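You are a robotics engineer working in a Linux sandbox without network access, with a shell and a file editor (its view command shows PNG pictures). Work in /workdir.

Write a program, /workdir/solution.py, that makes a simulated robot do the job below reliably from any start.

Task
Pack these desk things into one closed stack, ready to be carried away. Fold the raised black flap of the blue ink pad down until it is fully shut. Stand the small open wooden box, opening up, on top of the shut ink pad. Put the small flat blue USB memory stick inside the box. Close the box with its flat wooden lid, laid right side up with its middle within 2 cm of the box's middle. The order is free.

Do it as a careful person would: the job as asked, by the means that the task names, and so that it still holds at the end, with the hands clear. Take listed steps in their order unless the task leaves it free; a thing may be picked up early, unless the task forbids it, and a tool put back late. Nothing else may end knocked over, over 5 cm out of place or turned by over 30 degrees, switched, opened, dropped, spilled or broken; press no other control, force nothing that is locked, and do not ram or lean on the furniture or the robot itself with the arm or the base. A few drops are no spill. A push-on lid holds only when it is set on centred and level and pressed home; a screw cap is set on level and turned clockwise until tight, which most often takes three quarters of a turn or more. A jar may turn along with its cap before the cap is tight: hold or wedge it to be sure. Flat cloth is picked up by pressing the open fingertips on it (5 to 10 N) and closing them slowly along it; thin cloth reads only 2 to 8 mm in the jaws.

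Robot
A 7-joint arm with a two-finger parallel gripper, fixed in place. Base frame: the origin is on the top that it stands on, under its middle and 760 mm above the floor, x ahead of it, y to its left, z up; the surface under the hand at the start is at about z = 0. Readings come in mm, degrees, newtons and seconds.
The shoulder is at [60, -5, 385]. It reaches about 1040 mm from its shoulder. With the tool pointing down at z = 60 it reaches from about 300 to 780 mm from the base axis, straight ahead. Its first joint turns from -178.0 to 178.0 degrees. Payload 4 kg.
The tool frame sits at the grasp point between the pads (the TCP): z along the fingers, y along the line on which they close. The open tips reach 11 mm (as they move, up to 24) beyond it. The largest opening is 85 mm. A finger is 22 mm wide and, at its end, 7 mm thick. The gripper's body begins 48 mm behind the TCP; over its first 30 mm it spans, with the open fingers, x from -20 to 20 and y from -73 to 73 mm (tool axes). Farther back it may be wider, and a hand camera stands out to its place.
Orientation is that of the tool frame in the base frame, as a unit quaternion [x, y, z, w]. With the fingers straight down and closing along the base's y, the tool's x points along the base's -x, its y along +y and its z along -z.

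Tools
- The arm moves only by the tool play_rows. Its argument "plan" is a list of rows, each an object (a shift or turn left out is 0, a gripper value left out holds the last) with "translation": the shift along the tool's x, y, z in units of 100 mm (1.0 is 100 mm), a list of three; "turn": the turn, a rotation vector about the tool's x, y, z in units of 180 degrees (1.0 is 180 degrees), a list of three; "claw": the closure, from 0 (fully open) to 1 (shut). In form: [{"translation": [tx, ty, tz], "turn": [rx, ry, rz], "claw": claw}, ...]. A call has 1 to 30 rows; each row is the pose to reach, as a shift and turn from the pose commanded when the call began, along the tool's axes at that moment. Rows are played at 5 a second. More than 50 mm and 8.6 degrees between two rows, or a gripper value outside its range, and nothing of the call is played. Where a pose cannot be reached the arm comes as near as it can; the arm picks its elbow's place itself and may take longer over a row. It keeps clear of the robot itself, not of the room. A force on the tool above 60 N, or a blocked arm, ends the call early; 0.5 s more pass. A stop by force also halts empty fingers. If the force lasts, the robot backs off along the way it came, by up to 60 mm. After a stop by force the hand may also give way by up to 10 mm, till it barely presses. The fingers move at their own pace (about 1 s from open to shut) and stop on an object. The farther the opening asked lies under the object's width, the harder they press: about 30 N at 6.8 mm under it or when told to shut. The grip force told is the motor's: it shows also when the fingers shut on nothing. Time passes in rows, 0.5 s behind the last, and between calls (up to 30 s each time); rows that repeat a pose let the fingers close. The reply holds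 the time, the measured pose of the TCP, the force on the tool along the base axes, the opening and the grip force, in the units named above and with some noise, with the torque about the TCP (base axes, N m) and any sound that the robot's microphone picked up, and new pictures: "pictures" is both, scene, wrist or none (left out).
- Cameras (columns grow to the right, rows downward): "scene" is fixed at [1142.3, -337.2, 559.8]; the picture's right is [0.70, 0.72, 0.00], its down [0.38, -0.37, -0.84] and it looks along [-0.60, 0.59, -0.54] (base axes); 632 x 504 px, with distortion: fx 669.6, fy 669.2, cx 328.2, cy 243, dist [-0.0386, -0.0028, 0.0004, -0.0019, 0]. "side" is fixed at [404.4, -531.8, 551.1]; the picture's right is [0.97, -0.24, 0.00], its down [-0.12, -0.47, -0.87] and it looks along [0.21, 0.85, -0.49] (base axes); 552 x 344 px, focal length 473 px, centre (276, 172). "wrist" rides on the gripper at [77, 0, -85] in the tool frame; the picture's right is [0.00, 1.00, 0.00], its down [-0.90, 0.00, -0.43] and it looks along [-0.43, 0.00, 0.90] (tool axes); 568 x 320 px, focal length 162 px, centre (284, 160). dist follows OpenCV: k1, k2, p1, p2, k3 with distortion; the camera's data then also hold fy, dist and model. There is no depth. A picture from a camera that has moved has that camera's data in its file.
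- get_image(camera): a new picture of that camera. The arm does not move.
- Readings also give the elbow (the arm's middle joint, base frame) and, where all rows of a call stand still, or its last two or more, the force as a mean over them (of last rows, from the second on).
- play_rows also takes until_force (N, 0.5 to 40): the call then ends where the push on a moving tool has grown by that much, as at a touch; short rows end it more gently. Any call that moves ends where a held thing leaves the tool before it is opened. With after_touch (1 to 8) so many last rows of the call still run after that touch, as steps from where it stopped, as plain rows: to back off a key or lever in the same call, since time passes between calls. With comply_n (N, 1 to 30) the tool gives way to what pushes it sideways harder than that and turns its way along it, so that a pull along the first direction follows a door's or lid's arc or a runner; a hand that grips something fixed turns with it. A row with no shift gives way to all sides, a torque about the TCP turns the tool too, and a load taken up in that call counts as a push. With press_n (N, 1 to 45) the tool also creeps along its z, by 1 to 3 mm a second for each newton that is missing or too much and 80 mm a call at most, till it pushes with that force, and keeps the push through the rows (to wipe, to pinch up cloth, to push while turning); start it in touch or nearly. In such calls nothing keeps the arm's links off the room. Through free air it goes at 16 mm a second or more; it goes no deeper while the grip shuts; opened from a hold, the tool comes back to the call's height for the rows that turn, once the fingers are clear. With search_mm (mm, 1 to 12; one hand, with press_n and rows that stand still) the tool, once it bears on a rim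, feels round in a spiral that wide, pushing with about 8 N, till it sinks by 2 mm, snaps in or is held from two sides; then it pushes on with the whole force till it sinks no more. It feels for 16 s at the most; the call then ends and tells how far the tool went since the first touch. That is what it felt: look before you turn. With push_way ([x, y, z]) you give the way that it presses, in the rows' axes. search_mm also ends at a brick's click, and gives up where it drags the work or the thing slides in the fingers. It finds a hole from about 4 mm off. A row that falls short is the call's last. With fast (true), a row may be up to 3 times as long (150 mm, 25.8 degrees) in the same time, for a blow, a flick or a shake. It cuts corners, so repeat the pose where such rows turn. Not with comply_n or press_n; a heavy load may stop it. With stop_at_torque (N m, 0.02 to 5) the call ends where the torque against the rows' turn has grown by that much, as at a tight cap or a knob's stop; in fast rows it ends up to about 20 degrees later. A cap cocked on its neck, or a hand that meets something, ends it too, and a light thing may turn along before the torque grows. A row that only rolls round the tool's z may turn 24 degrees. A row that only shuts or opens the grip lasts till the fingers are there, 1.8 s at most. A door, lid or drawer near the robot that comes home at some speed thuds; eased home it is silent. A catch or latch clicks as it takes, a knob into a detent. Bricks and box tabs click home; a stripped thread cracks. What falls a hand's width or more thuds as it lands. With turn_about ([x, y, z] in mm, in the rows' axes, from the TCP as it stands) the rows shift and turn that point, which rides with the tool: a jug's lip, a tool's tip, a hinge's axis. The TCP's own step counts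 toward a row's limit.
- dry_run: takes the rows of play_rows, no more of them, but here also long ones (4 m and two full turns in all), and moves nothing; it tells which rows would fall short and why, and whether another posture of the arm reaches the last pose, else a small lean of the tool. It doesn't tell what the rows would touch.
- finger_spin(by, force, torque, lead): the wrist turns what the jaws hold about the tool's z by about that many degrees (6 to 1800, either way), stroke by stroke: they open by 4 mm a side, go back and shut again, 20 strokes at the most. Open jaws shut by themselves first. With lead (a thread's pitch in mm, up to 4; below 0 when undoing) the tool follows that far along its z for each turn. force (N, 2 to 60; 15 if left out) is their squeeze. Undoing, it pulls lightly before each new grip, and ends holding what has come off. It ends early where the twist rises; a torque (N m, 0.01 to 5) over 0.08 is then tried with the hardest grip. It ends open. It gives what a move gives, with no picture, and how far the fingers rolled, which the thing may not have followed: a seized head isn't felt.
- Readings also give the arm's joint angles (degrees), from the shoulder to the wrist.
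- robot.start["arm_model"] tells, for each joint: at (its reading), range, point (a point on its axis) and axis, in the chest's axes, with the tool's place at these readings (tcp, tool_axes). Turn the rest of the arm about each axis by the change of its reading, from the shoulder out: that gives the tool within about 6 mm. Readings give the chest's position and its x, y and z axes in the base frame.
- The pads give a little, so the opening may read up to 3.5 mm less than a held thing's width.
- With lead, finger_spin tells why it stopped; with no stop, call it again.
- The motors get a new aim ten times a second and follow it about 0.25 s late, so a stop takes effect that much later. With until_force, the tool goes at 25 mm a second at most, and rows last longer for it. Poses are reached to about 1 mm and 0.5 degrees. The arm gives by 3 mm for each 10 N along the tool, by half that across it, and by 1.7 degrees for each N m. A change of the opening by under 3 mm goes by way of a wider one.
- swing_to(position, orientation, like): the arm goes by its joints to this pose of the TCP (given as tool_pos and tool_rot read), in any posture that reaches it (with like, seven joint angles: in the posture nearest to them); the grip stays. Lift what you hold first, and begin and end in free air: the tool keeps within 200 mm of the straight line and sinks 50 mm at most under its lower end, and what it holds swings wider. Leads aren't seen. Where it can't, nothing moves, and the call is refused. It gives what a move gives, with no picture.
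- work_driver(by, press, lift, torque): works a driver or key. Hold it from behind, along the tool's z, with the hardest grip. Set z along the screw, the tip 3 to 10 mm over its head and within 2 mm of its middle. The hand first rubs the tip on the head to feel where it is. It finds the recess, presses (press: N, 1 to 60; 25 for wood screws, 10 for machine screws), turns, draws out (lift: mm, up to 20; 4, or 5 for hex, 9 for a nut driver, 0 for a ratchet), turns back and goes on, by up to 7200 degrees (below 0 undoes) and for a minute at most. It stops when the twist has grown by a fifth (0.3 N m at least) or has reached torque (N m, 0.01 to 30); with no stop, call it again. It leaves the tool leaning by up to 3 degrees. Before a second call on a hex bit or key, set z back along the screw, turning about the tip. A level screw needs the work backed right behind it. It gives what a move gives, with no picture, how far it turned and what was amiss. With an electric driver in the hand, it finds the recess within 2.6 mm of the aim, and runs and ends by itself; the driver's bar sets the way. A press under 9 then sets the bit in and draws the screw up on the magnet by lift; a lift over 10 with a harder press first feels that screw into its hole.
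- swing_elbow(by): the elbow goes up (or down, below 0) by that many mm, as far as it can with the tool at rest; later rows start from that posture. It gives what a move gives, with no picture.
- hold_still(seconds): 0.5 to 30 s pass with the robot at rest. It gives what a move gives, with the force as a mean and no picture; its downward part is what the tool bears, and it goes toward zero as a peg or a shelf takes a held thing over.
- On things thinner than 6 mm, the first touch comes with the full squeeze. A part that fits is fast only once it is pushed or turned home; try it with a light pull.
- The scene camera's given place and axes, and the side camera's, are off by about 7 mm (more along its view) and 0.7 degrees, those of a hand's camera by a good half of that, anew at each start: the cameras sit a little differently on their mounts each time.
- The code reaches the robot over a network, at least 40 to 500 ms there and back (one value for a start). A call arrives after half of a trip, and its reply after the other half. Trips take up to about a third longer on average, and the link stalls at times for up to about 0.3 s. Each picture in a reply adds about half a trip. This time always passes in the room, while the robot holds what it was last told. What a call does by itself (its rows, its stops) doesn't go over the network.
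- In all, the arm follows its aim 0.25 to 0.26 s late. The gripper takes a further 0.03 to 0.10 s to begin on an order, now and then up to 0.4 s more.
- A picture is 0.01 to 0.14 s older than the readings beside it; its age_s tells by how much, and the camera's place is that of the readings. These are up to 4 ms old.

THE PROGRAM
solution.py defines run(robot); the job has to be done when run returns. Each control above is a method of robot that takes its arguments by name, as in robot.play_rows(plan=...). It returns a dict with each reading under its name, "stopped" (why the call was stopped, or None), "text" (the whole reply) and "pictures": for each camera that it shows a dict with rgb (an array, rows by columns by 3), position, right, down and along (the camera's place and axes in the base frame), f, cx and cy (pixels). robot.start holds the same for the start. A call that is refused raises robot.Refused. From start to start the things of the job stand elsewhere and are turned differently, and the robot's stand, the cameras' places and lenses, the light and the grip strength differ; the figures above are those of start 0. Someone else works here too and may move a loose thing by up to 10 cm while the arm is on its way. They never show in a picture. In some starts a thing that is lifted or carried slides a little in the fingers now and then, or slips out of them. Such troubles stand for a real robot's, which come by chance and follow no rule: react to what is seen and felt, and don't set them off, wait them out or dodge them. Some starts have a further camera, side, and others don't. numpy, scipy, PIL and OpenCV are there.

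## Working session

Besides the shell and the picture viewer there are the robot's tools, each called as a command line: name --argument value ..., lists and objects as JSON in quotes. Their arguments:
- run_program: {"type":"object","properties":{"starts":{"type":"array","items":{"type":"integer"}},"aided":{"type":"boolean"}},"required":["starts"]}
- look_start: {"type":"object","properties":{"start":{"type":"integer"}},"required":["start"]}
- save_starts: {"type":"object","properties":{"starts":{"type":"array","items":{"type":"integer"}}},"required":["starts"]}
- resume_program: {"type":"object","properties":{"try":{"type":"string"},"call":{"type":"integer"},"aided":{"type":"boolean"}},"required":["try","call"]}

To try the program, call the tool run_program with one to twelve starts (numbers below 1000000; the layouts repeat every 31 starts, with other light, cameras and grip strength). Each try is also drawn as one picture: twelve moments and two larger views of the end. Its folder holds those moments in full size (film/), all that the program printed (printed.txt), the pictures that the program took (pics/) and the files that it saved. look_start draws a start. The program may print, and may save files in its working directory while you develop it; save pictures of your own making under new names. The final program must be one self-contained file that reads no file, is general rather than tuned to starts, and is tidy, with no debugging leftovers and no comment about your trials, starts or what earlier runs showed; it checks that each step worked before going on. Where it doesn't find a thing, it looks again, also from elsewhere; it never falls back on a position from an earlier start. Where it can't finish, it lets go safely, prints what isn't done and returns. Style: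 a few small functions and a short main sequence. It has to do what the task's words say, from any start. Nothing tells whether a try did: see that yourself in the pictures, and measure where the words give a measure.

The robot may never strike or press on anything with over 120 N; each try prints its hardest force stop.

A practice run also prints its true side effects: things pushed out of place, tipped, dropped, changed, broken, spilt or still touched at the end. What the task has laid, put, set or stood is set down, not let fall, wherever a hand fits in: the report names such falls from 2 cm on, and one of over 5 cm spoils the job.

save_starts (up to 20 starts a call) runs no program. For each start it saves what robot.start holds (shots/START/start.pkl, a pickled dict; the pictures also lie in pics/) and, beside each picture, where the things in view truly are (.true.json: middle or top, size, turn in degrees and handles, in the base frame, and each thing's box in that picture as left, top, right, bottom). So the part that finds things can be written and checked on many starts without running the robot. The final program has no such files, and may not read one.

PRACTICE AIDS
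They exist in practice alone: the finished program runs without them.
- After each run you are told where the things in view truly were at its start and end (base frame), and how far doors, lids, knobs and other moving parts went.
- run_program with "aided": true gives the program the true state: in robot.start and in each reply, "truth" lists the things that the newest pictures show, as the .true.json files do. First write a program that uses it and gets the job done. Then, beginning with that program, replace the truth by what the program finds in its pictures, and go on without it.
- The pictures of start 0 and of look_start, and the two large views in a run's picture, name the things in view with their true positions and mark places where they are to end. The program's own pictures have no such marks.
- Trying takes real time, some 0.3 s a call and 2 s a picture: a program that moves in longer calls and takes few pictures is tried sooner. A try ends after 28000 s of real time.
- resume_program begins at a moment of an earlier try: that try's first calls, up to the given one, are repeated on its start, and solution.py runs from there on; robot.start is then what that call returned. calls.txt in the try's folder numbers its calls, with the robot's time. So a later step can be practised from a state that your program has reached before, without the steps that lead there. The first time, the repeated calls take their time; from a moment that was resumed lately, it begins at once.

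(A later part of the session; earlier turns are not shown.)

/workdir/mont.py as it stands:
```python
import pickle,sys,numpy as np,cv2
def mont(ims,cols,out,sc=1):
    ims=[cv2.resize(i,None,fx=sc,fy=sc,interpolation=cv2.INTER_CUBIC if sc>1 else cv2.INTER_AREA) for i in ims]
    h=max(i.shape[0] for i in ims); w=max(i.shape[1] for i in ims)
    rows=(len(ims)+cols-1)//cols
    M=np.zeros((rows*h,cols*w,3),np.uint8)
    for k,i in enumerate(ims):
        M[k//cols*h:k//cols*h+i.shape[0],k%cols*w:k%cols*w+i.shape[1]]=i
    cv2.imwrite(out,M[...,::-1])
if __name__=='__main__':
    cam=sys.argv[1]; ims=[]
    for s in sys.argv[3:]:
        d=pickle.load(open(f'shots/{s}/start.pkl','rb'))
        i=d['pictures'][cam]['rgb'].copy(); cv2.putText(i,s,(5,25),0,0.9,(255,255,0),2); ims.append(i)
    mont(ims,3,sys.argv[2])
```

View /workdir/v/a.png

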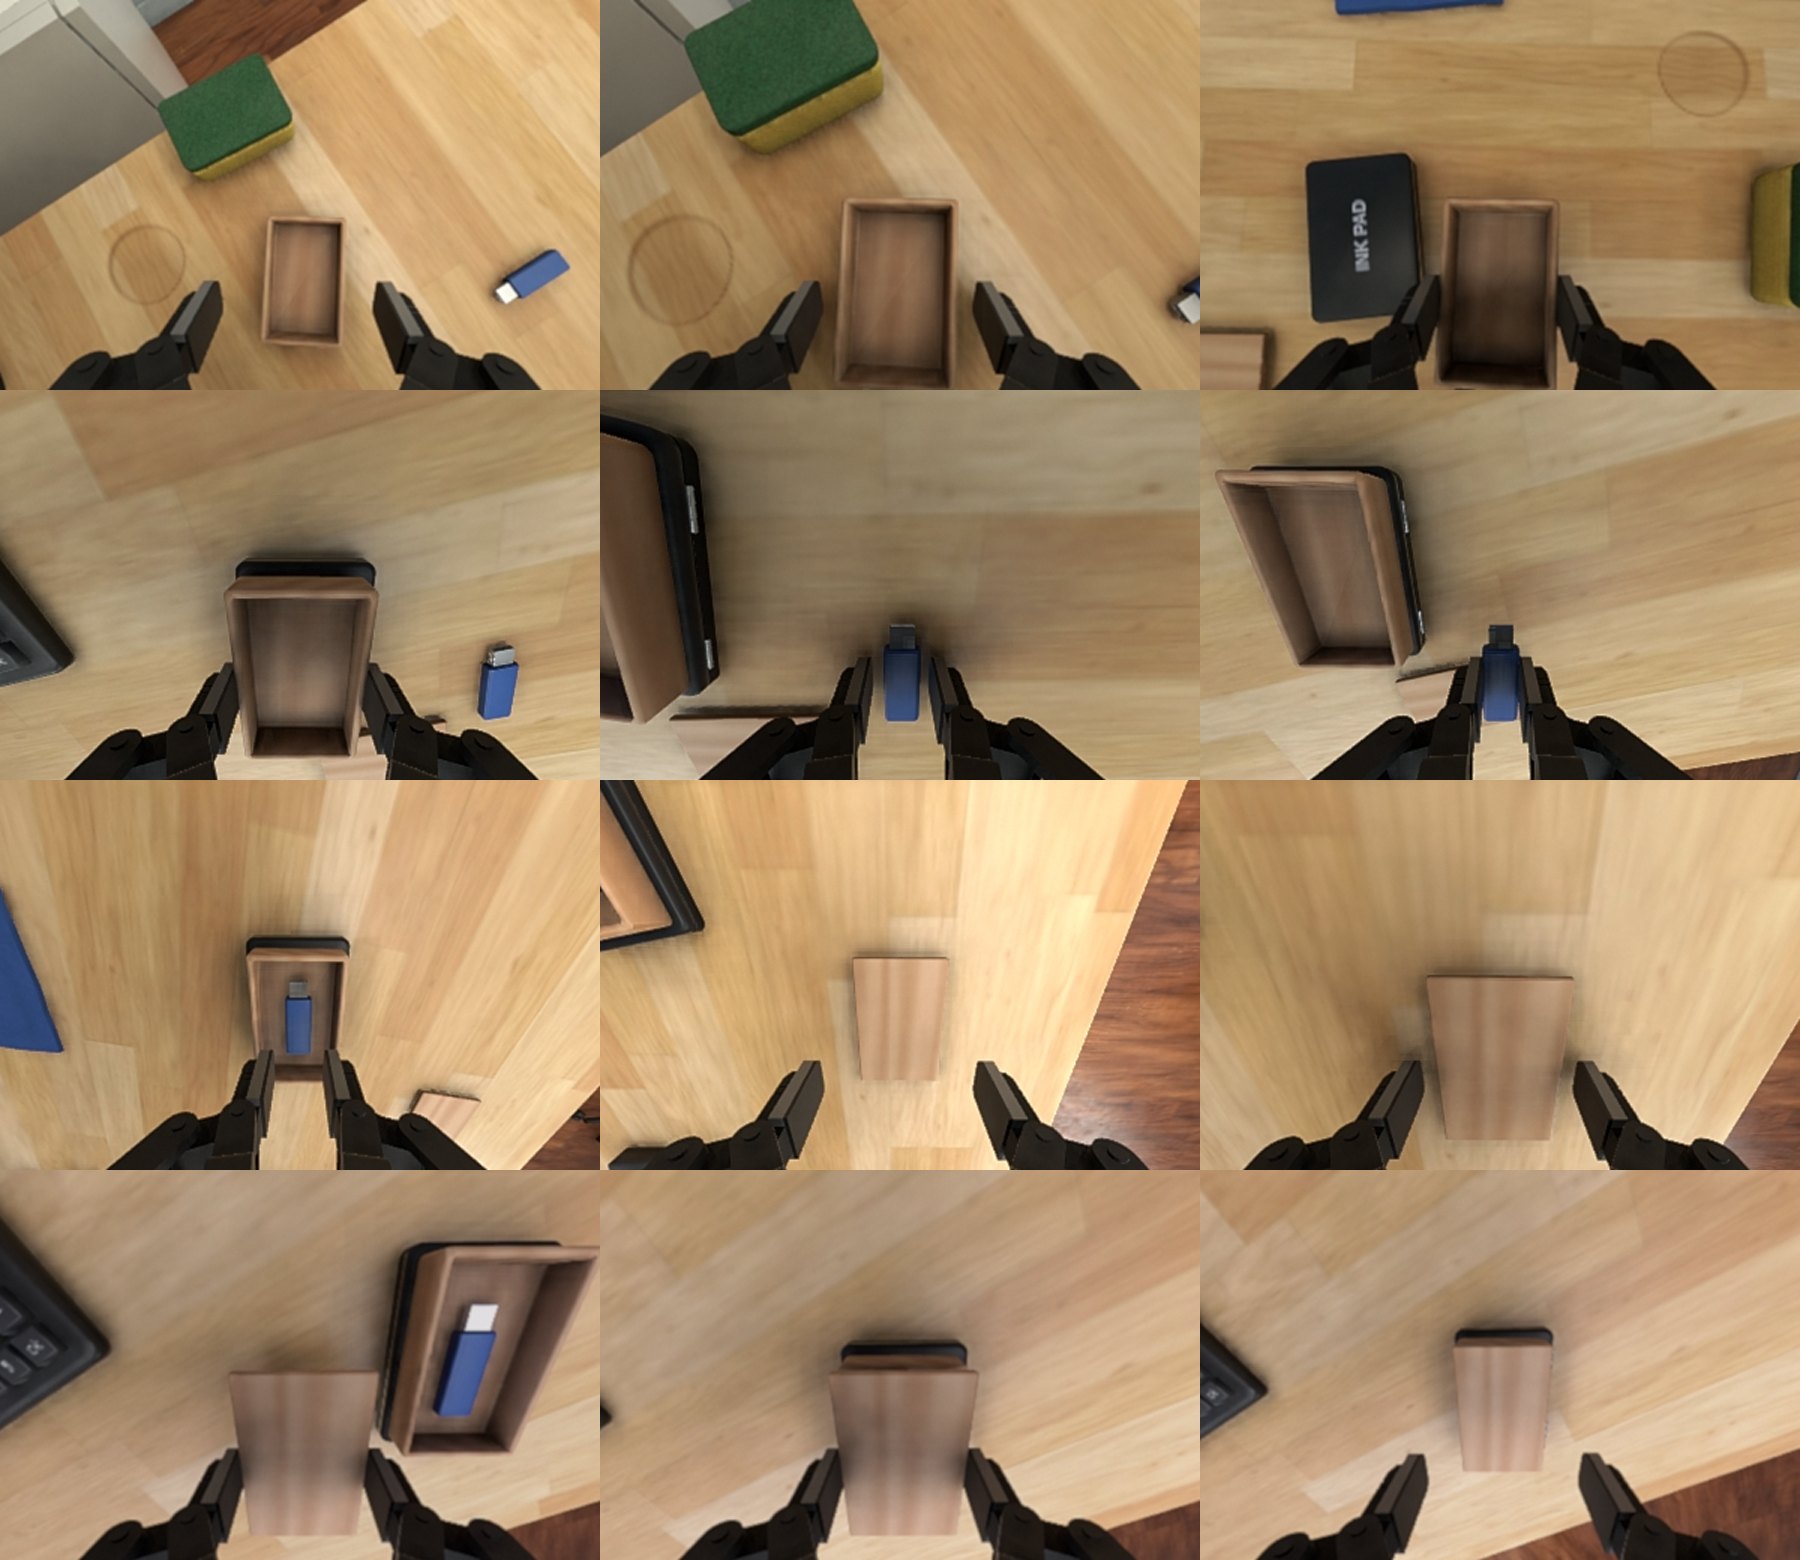

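```bash
cd /workdir; cat > dev/cal.py <<'E'
import numpy as np, cv2, pickle, glob, time
from scipy.optimize import least_squares
from scipy.spatial.transform import Rotation as Rot
np.set_printoptions(precision=2,suppress=True,linewidth=200)
class View:
    def __init__(s,pic,mount=np.zeros(6)):
        s.pic=pic; s.mount=np.array(mount)
        axes=np.column_stack([pic['right'],pic['down'],pic['along']])
        s.origin=pic['position']+axes@mount[:3]; s.axes=axes@Rot.from_rotvec(mount[3:],degrees=True).as_matrix()
        s.f=pic['f']; s.c=np.array([pic['cx'],pic['cy']])-OFF
    def pixels(s,P):
        q=(P-s.origin)@s.axes; xy=q[...,:2]/np.maximum(q[...,2:],1)
        if 'dist' in s.pic:
            k1,k2,p1,p2,k3=s.pic['dist'][:5]; r=np.minimum((xy**2).sum(-1,keepdims=True),2); x,y=xy[...,:1],xy[...,1:]
            xy=xy*(1+r*(k1+r*(k2+r*k3)))+np.concatenate([2*p1*x*y+p2*(r+2*x*x),p1*(r+2*y*y)+2*p2*x*y],-1)
        return xy*s.f+s.c
    def ground(s,uv,z):
        d=np.concatenate([(uv-s.c)/s.f,np.ones((len(uv),1))],1)@s.axes.T
        return s.origin+d*((z-s.origin[2])/d[:,2:])
OFF=0.5
def sample(img,uv):
    uv=uv.astype(np.float32); return cv2.remap(img,uv[...,0],uv[...,1],cv2.INTER_LINEAR)
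def grid(c,z,half,step):
    a=np.arange(-half,half+.1,step); X,Y=np.meshgrid(a,a); return np.stack([X+c[0],Y+c[1],np.full_like(X,z)],-1)
def grain(v,G):
    rgb=sample(v.pic['rgb'].astype(np.float32),v.pixels(G)); g=np.log(rgb.sum(-1)+10)
    wood=(rgb[...,0]>rgb[...,2]*1.1)&(rgb[...,1]>0.45*np.percentile(v.pic['rgb'][...,1],85))&(rgb[...,1]>.62*rgb[...,0])
    d=cv2.GaussianBlur(g,(0,0),.8)-cv2.GaussianBlur(g,(0,0),5)
    m=cv2.erode(wood.astype(np.uint8),np.ones((15,15),np.uint8))
    return np.clip(d,-.06,.06)*m,m
def calibrate(pics,c,hfix=None,verbose=False):
    def agree(z):
        G=grid(c,z,200,4.); D=np.array([grain(View(p),G)[0] for p in pics]); return (D.sum(0)**2).sum()/(D**2).sum()
    zs=np.arange(-100,101,10.); ag=[agree(z) for z in zs]; h=zs[np.argmax(ag)]
    if verbose: print(np.round(ag,2))
    x=np.r_[np.zeros(6),h]
    for it in range(2):
        G=grid(c,x[6],240,1.5); V=[View(p,x[:6]) for p in pics]; M=[grain(v,G) for v in V]; I=[np.uint8(128+m[0]*2000) for m in M]; pairs=[]
        for i in range(len(V)):
            for j in range(i):
                p=cv2.goodFeaturesToTrack(I[i],150,.02,10,mask=cv2.erode(M[i][1]&M[j][1],np.ones((15,15),np.uint8)),blockSize=11)
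                if p is None: continue
                q,ok,_=cv2.calcOpticalFlowPyrLK(I[i],I[j],p,None,winSize=(21,21),maxLevel=2-it*2)
                b,ok2,_=cv2.calcOpticalFlowPyrLK(I[j],I[i],q,None,winSize=(21,21),maxLevel=2-it*2)
                k=(ok&ok2).ravel().astype(bool)&(np.linalg.norm(b-p,axis=2).ravel()<.5)
                w=lambda p:G[0,0]+np.c_[p[k,0]*1.5,np.zeros(k.sum())]
                pairs.append((i,j,V[i].pixels(w(p)),V[j].pixels(w(q))))
        def res(x):
            V=[View(p,x[:6]) for p in pics]; z=x[6] if hfix is None else hfix
            return np.concatenate([(V[i].ground(a,z)-V[j].ground(b,z))[:,:2].ravel() for i,j,a,b in pairs]+[x[:3]/10,x[3:6]])
        x=least_squares(res,x,loss='soft_l1',f_scale=1).x
        s=least_squares(res,x,loss='cauchy',f_scale=.5); x=s.x
        if hfix is not None: x[6]=hfix
    return x,len(s.fun)//2,np.median(abs(s.fun))
if __name__=='__main__':
    out={}
    for f in sorted(glob.glob('runs/007_start*/log.pkl')):
        L=pickle.load(open(f,'rb')); S=[l for l in L if l['tag'] in('survey','pad') and l['cam']=='wrist'][1:]
        c=np.mean([l['p'] for l in S],0); h=L[0]['truth']['ink pad']['foot_top_z'][0]; t=time.time()
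        x,n,m=calibrate([l['pic'] for l in S],c); t=time.time()-t
        S2=[l for l in L if l['cam']=='wrist' and l['tag'].split()[0] in('pad','hover','shut','after','behind')]
        y,n2,m2=calibrate([l['pic'] for l in S2],c,h); out[f]=calibrate([l['pic'] for l in S+S2],c,h)[0]
        print(f[9:-8],x,h,n,'%.2f %.1fs'%(m,t),'|',y[:6],n2,'%.2f'%m2)
    pickle.dump(out,open('dev/cal.pkl','wb'))
    W=[l for l in L if l['cam']=='wrist']; print(np.std([l['R'].T@(l['pic']['position']-l['p']) for l in W],0),np.mean([l['R'].T@(l['pic']['position']-l['p']) for l in W],0))
E
python3 dev/cal.py
```

```text
start0 [ 1.07 -1.1  -6.73  0.04 -0.05 -0.35  0.43] 0.0 764 0.22 1.4s | [ 1.34 -1.03 -6.23  0.13 -0.09 -0.25] 1480 0.24
start1 [ -3.25  -0.26   2.88  -0.18   0.19   0.04 -41.11] -40.0 797 0.16 1.3s | [-3.28  0.01  2.06 -0.18  0.24  0.06] 1278 0.26
start10 [-1.4  -2.28  2.71 -0.07  0.    0.28 -0.85] 0.0 510 0.22 1.3s | [-1.54 -2.05  1.38 -0.08 -0.01  0.3 ] 903 0.24
start12 [ -2.45   3.35   3.43   0.22  -0.17  -0.02 -39.92] -40.0 841 0.34 1.2s | [-2.64  3.24  3.51  0.2  -0.11  0.02] 1354 0.26
start2 [ 0.63 -0.11  8.1   0.06  0.04  0.13  0.12] 0.0 890 0.20 1.3s | [0.75 0.13 7.77 0.09 0.04 0.18] 1806 0.30
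start20 [  2.49  -4.92   2.43   0.06   0.18  -0.04 -40.88] -40.0 1001 0.18 1.4s | [ 2.46 -4.58  0.87  0.11  0.18 -0.04] 2004 0.23
start22 [  0.99   0.28  -0.5   -0.31   0.2   -0.04 -39.4 ] -40.0 1095 0.18 1.3s | [ 1.06  0.16  0.83 -0.26  0.19 -0.02] 3035 0.22
start24 [-1.92 -0.35  3.54  0.05 -0.42 -0.07 -0.03] 0.0 857 0.26 1.3s | [-2.64 -0.79  3.36 -0.04 -0.32  0.02] 1457 0.32
start27 [-1.81 -5.55  3.34  0.03  0.18  0.09 -0.12] 0.0 1030 0.22 1.3s | [-1.88 -5.69  3.32  0.    0.23 -0.03] 2624 0.28
start3 [-1.13  0.99  1.18  0.24  0.26 -0.08 -0.5 ] 0.0 589 0.22 1.1s | [-1.04  1.16  0.24  0.25  0.22 -0.1 ] 2010 0.25
start6 [  1.79   0.26  -2.12  -0.12   0.16   0.22 -38.48] -40.0 937 0.23 1.3s | [ 1.59  0.04 -0.54 -0.08  0.18  0.23] 1082 0.27
start7 [ 0.3  -1.35 -1.17 -0.51  0.05 -0.22  1.26] 0.0 804 0.22 1.1s | [ 0.45 -1.66  0.78 -0.5   0.04 -0.2 ] 1669 0.27
[0.65 0.54 0.32] [ 77.33   0.08 -84.5 ]
```

```bash
cd /workdir; cat > dev/geo.py <<'E'
import sys; sys.path[:0]=['dev','.']
from cal import *
from mont import mont
C=pickle.load(open('dev/cal.pkl','rb'))
ims=[]
def ortho(s,tag,name,z,dy=0):
    f=f'runs/007_start{s}/log.pkl'; L=pickle.load(open(f,'rb')); l=[l for l in L if l['tag']==tag and l['cam']=='wrist'][0]
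    t=l['truth'][name]; v=View(l['pic'],C[f][:6]); a=np.radians(t['yaw']+dy); R=Rot.from_rotvec([0,0,a]).as_matrix()
    G=grid([0,0],0,70,1/3)@R.T+np.r_[t['centre'][:2],t['foot_top_z'][0]+z]
    im=(255*(sample(l['pic']['rgb'],v.pixels(G))/255)**.7).astype(np.uint8)
    for k in range(0,421,30):
        im[k,205:216]=(255,0,0); im[205:216,k]=(255,0,0)
    ims.append(im)
    g=im.astype(float)
    for nm,pr in (('x',g[150:200].mean(0) if 'stick' not in name else g[195:204].mean(0)),('y',g[:,150:200].mean(1))):
        d=np.linalg.norm(np.gradient(pr,axis=0),axis=1); pk=[(round(i/3-70,1),round(d[i])) for i in range(2,419) if d[i]==d[i-2:i+3].max() and d[i]>3.5]
        print(s,tag[:12],nm,pk)
ortho(24,'pad','ink pad',13); ortho(1,'pad','ink pad',13); ortho(1,'shut','ink pad',16); ortho(0,'at wooden card box','wooden card box',24)
ortho(7,'at wooden card box','wooden card box',24); ortho(7,'at wooden lid','wooden lid',8); ortho(7,'hover blue memory stick','blue memory stick',10,90); ortho(27,'hover wooden card box','wooden card box',24)
mont(ims,4,'v/a.png')
E
python3 dev/geo.py
```

```text
24 pad x [(-52.3, 23), (-48.0, 9), (-2.0, 5), (1.7, 5), (49.7, 6), (53.7, 26)]
24 pad y [(-63.0, 15), (-61.3, 17), (-49.3, 6), (-32.3, 24), (-31.0, 9), (-30.0, 10), (-2.0, 5), (2.0, 5), (29.0, 8), (31.7, 11), (37.3, 16), (43.0, 7), (56.3, 5), (64.7, 25)]
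1 pad x [(-53.0, 51), (-48.7, 8), (-1.7, 5), (1.7, 5), (48.7, 18), (53.3, 31)]
1 pad y [(-58.3, 9), (-56.7, 31), (-44.7, 6), (-31.0, 30), (-28.3, 11), (-1.7, 5), (2.0, 5), (29.7, 20), (30.7, 11), (32.0, 10), (36.7, 19), (38.7, 12), (43.7, 16), (46.0, 7), (55.7, 7), (63.3, 10), (65.3, 60), (68.3, 4)]
1 shut x [(-54.3, 59), (-2.0, 4), (1.7, 4), (53.7, 33), (59.7, 4)]
1 shut y [(-33.3, 43), (-3.7, 49), (0.7, 4), (1.7, 9), (4.3, 51), (35.3, 11), (37.3, 14), (39.3, 35), (41.7, 6), (44.7, 4), (46.7, 4), (50.7, 4)]
0 at wooden ca x [(-48.0, 6), (-45.3, 16), (-42.0, 6), (-40.3, 8), (-1.7, 4), (2.0, 4), (36.3, 7), (45.3, 7), (56.0, 20)]
0 at wooden ca y [(-28.7, 15), (-26.0, 9), (-23.3, 7), (-21.0, 10), (-2.0, 4), (2.0, 4), (21.7, 5), (24.3, 12), (28.3, 22), (41.0, 8), (44.0, 4)]
7 at wooden ca x [(-44.7, 13), (-21.0, 10), (-1.7, 4), (2.0, 4), (46.3, 36), (49.3, 11), (51.7, 8), (52.7, 7), (55.7, 18), (58.0, 7), (60.3, 5)]
7 at wooden ca y [(-57.0, 4), (-55.7, 4), (-54.7, 4), (-53.7, 4), (-52.3, 4), (-43.7, 10), (-42.3, 10), (-41.3, 9), (-39.0, 10), (-37.3, 4), (-30.3, 17), (-28.7, 16), (-27.0, 16), (-24.7, 6), (-22.3, 9), (-21.0, 9), (-17.7, 6), (-1.7, 4), (1.7, 4), (19.7, 4), (21.3, 6), (23.3, 6), (27.0, 14), (29.7, 13), (31.3, 6), (40.0, 6), (41.0, 4), (42.0, 6), (69.3, 5)]
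7 at wooden li x [(-46.7, 4), (-2.0, 4), (1.7, 4), (48.7, 16), (50.0, 25), (51.0, 15), (53.7, 6), (54.7, 6)]
7 at wooden li y [(-67.3, 8), (-66.3, 9), (-63.7, 8), (-60.7, 6), (-59.7, 6), (-52.3, 4), (-51.3, 4), (-50.0, 4), (-49.0, 4), (-40.7, 11), (-39.7, 11), (-37.3, 18), (-29.3, 8), (-2.0, 4), (1.7, 5), (30.0, 14), (34.3, 4), (38.3, 13), (40.7, 8), (41.7, 6), (67.0, 7), (68.0, 7), (69.3, 5)]
7 hover blue m x [(-28.0, 18), (-26.0, 12), (16.3, 26), (18.3, 42), (20.7, 4), (23.0, 7), (26.3, 4), (29.7, 12), (35.7, 7), (41.7, 4)]
7 hover blue m y [(-10.0, 28), (-8.0, 16), (-1.7, 5), (2.0, 5), (9.0, 16)]
27 hover wooden x [(-67.7, 8), (-59.0, 4), (-57.0, 6), (-54.0, 11), (-48.7, 15), (-46.0, 7), (-1.7, 4), (2.0, 4), (24.7, 6), (28.7, 15), (37.7, 4), (39.0, 4), (43.3, 16), (44.7, 18), (48.0, 7), (66.3, 9), (68.0, 8)]
27 hover wooden y [(-32.0, 8), (-30.7, 13), (-28.0, 15), (-24.0, 15), (-2.0, 4), (2.0, 5), (21.7, 16), (23.3, 7), (26.3, 16), (28.7, 10), (30.0, 11)]
```

View /workdir/v/a.png

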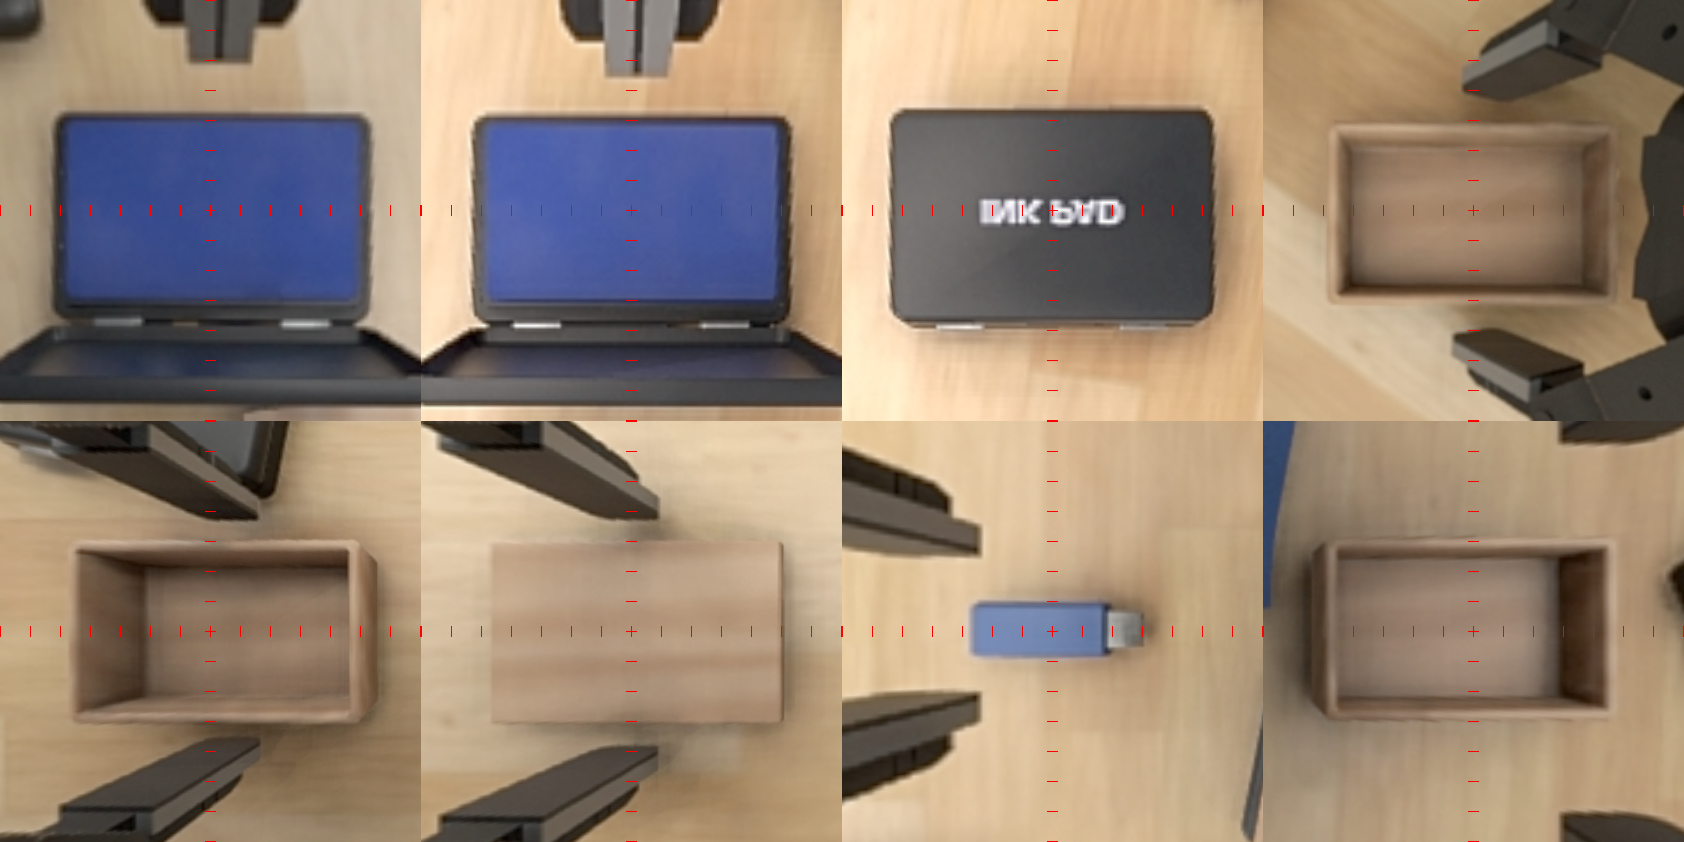

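```bash
cd /workdir && ls && cat dev/base0.py && cat dev/cal.py
```

```text
crops.py
dev
mont.py
pics
runs
s2.py
shots
solution.py
start0
summ.py
v
import numpy as np, pickle
from scipy.spatial.transform import Rotation as Rot
np.set_printoptions(precision=1,suppress=True,linewidth=200)
def heading(a): return np.array([np.cos(np.radians(a)),np.sin(np.radians(a)),0.])
UP=np.array([0,0,1.])
def tool(yaw,tilt=0.):
    h=heading(yaw); t=np.radians(tilt)
    x=h*np.cos(t)+UP*np.sin(t); z=h*np.sin(t)-UP*np.cos(t)
    return np.column_stack([x,np.cross(z,x),z])
def wrap(a,p=360): return (a+p/2)%p-p/2
class Arm:
    def __init__(s,robot):
        s.robot=robot; s.take(robot.start); s.log=[]; s.truth={}
        s.note(robot.start)
    def note(s,r):
        t=r.get('truth')
        if t:
            if isinstance(t,dict): t=t.get('things',t)
            for x in t: s.truth[x['name']]=x
    def take(s,r):
        s.r=r; s.p=np.array(r['tool_pos'],float); s.R=Rot.from_quat(r['tool_rot']).as_matrix(); s.q=np.array(r['joint angles'])
        return r
    def rows(s,poses,step=40,turn=8.):
        out=[]; p,R=s.p,s.R
        for P,Q in poses:
            w=Rot.from_matrix(R.T@Q).as_rotvec()
            n=max(1,int(np.ceil(max(np.linalg.norm(P-p)/step,np.degrees(np.linalg.norm(w))/turn))))
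            for k in range(1,n+1): out.append((p+(P-p)*k/n,R@Rot.from_rotvec(w*k/n).as_matrix()))
            p,R=P,Q
        return out
    def plan(s,rows,claw=None):
        pl=[dict(translation=(s.R.T@(P-s.p)/100).tolist(),turn=(Rot.from_matrix(s.R.T@Q).as_rotvec()/np.pi).tolist()) for P,Q in rows]
        if claw is not None:
            for x in pl: x['claw']=claw
        return pl
    def go(s,poses,step=40,claw=None,**kw):
        rows=s.rows(poses,step)
        for i in range(0,len(rows),30):
            r=s.take(s.robot.play_rows(plan=s.plan(rows[i:i+30],claw),**kw)); s.note(r)
            if r['stopped']: break
        return r
    def grip(s,c):
        return s.take(s.robot.play_rows(plan=[dict(claw=c)]))
    def snap(s,tag,cams=('wrist',)):
        for c in cams:
            r=s.robot.get_image(camera=c); s.note(r)
            s.log.append(dict(tag=tag,cam=c,pic=r['pictures'][c],p=s.p,R=s.R,truth=dict(s.truth),opening=s.r['opening']))
    def say(s,tag):
        r=s.r; print(tag,'t',r['time_s'],'p',s.p,'F',r['wrist_force'],'open',r['opening'],r['finger_force'],'q',s.q.round().astype(int),'elbow',r['elbow'],r['stopped'])
    def yaw(s): return np.degrees(np.arctan2(s.R[0,1],-s.R[1,1]))
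    def pick_yaw(s,p,yaw):
        az=np.degrees(np.arctan2(p[1],p[0]-60)); return az+wrap(yaw-az,180)
    def travel(s,P,yaw,tilt=0,**kw):
        az0=np.degrees(np.arctan2(s.p[1],s.p[0]-60)); az1=np.degrees(np.arctan2(P[1],P[0]-60))
        y0=s.yaw(); y0=az0+s.q[6]+wrap(y0-az0-s.q[6]); y1=az1+wrap(yaw-az1)
        t0=np.degrees(np.arcsin(s.R[2,0]))
        n=int(abs(y1-y0)//30)+1
        return s.go([(s.p+(P-s.p)*k/n,tool(y0+(y1-y0)*k/n,t0+(tilt-t0)*k/n)) for k in range(1,n+1)],**kw)
import numpy as np, cv2, pickle, glob, time
from scipy.optimize import least_squares
from scipy.spatial.transform import Rotation as Rot
np.set_printoptions(precision=2,suppress=True,linewidth=200)
class View:
    def __init__(s,pic,mount=np.zeros(6)):
        s.pic=pic; s.mount=np.array(mount)
        axes=np.column_stack([pic['right'],pic['down'],pic['along']])
        s.origin=pic['position']+axes@mount[:3]; s.axes=axes@Rot.from_rotvec(mount[3:],degrees=True).as_matrix()
        s.f=pic['f']; s.c=np.array([pic['cx'],pic['cy']])-OFF
    def pixels(s,P):
        q=(P-s.origin)@s.axes; xy=q[...,:2]/np.maximum(q[...,2:],1)
        if 'dist' in s.pic:
            k1,k2,p1,p2,k3=s.pic['dist'][:5]; r=np.minimum((xy**2).sum(-1,keepdims=True),2); x,y=xy[...,:1],xy[...,1:]
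            xy=xy*(1+r*(k1+r*(k2+r*k3)))+np.concatenate([2*p1*x*y+p2*(r+2*x*x),p1*(r+2*y*y)+2*p2*x*y],-1)
        return xy*s.f+s.c
    def ground(s,uv,z):
        d=np.concatenate([(uv-s.c)/s.f,np.ones((len(uv),1))],1)@s.axes.T
        return s.origin+d*((z-s.origin[2])/d[:,2:])
OFF=0.5
def sample(img,uv):
    uv=uv.astype(np.float32); return cv2.remap(img,uv[...,0],uv[...,1],cv2.INTER_LINEAR)
def grid(c,z,half,step):
    a=np.arange(-half,half+.1,step); X,Y=np.meshgrid(a,a); return np.stack([X+c[0],Y+c[1],np.full_like(X,z)],-1)
def grain(v,G):
    rgb=sample(v.pic['rgb'].astype(np.float32),v.pixels(G)); g=np.log(rgb.sum(-1)+10)
    wood=(rgb[...,0]>rgb[...,2]*1.1)&(rgb[...,1]>0.45*np.percentile(v.pic['rgb'][...,1],85))&(rgb[...,1]>.62*rgb[...,0])
    d=cv2.GaussianBlur(g,(0,0),.8)-cv2.GaussianBlur(g,(0,0),5)
    m=cv2.erode(wood.astype(np.uint8),np.ones((15,15),np.uint8))
    return np.clip(d,-.06,.06)*m,m
def calibrate(pics,c,hfix=None,verbose=False):
    def agree(z):
        G=grid(c,z,200,4.); D=np.array([grain(View(p),G)[0] for p in pics]); return (D.sum(0)**2).sum()/(D**2).sum()
    zs=np.arange(-100,101,10.); ag=[agree(z) for z in zs]; h=zs[np.argmax(ag)]
    if verbose: print(np.round(ag,2))
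    x=np.r_[np.zeros(6),h]
    for it in range(2):
        G=grid(c,x[6],240,1.5); V=[View(p,x[:6]) for p in pics]; M=[grain(v,G) for v in V]; I=[np.uint8(128+m[0]*2000) for m in M]; pairs=[]
        for i in range(len(V)):
            for j in range(i):
                p=cv2.goodFeaturesToTrack(I[i],150,.02,10,mask=cv2.erode(M[i][1]&M[j][1],np.ones((15,15),np.uint8)),blockSize=11)
                if p is None: continue
                q,ok,_=cv2.calcOpticalFlowPyrLK(I[i],I[j],p,None,winSize=(21,21),maxLevel=2-it*2)
                b,ok2,_=cv2.calcOpticalFlowPyrLK(I[j],I[i],q,None,winSize=(21,21),maxLevel=2-it*2)
                k=(ok&ok2).ravel().astype(bool)&(np.linalg.norm(b-p,axis=2).ravel()<.5)
                w=lambda p:G[0,0]+np.c_[p[k,0]*1.5,np.zeros(k.sum())]
                pairs.append((i,j,V[i].pixels(w(p)),V[j].pixels(w(q))))
        def res(x):
            V=[View(p,x[:6]) for p in pics]; z=x[6] if hfix is None else hfix
            return np.concatenate([(V[i].ground(a,z)-V[j].ground(b,z))[:,:2].ravel() for i,j,a,b in pairs]+[x[:3]/10,x[3:6]])
        x=least_squares(res,x,loss='soft_l1',f_scale=1).x
        s=least_squares(res,x,loss='cauchy',f_scale=.5); x=s.x
        if hfix is not None: x[6]=hfix
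    return x,len(s.fun)//2,np.median(abs(s.fun))
if __name__=='__main__':
    out={}
    for f in sorted(glob.glob('runs/007_start*/log.pkl')):
        L=pickle.load(open(f,'rb')); S=[l for l in L if l['tag'] in('survey','pad') and l['cam']=='wrist'][1:]
        c=np.mean([l['p'] for l in S],0); h=L[0]['truth']['ink pad']['foot_top_z'][0]; t=time.time()
        x,n,m=calibrate([l['pic'] for l in S],c); t=time.time()-t
        S2=[l for l in L if l['cam']=='wrist' and l['tag'].split()[0] in('pad','hover','shut','after','behind')]
        y,n2,m2=calibrate([l['pic'] for l in S2],c,h); out[f]=calibrate([l['pic'] for l in S+S2],c,h)[0]
        print(f[9:-8],x,h,n,'%.2f %.1fs'%(m,t),'|',y[:6],n2,'%.2f'%m2)
    pickle.dump(out,open('dev/cal.pkl','wb'))
    W=[l for l in L if l['cam']=='wrist']; print(np.std([l['R'].T@(l['pic']['position']-l['p']) for l in W],0),np.mean([l['R'].T@(l['pic']['position']-l['p']) for l in W],0))
```

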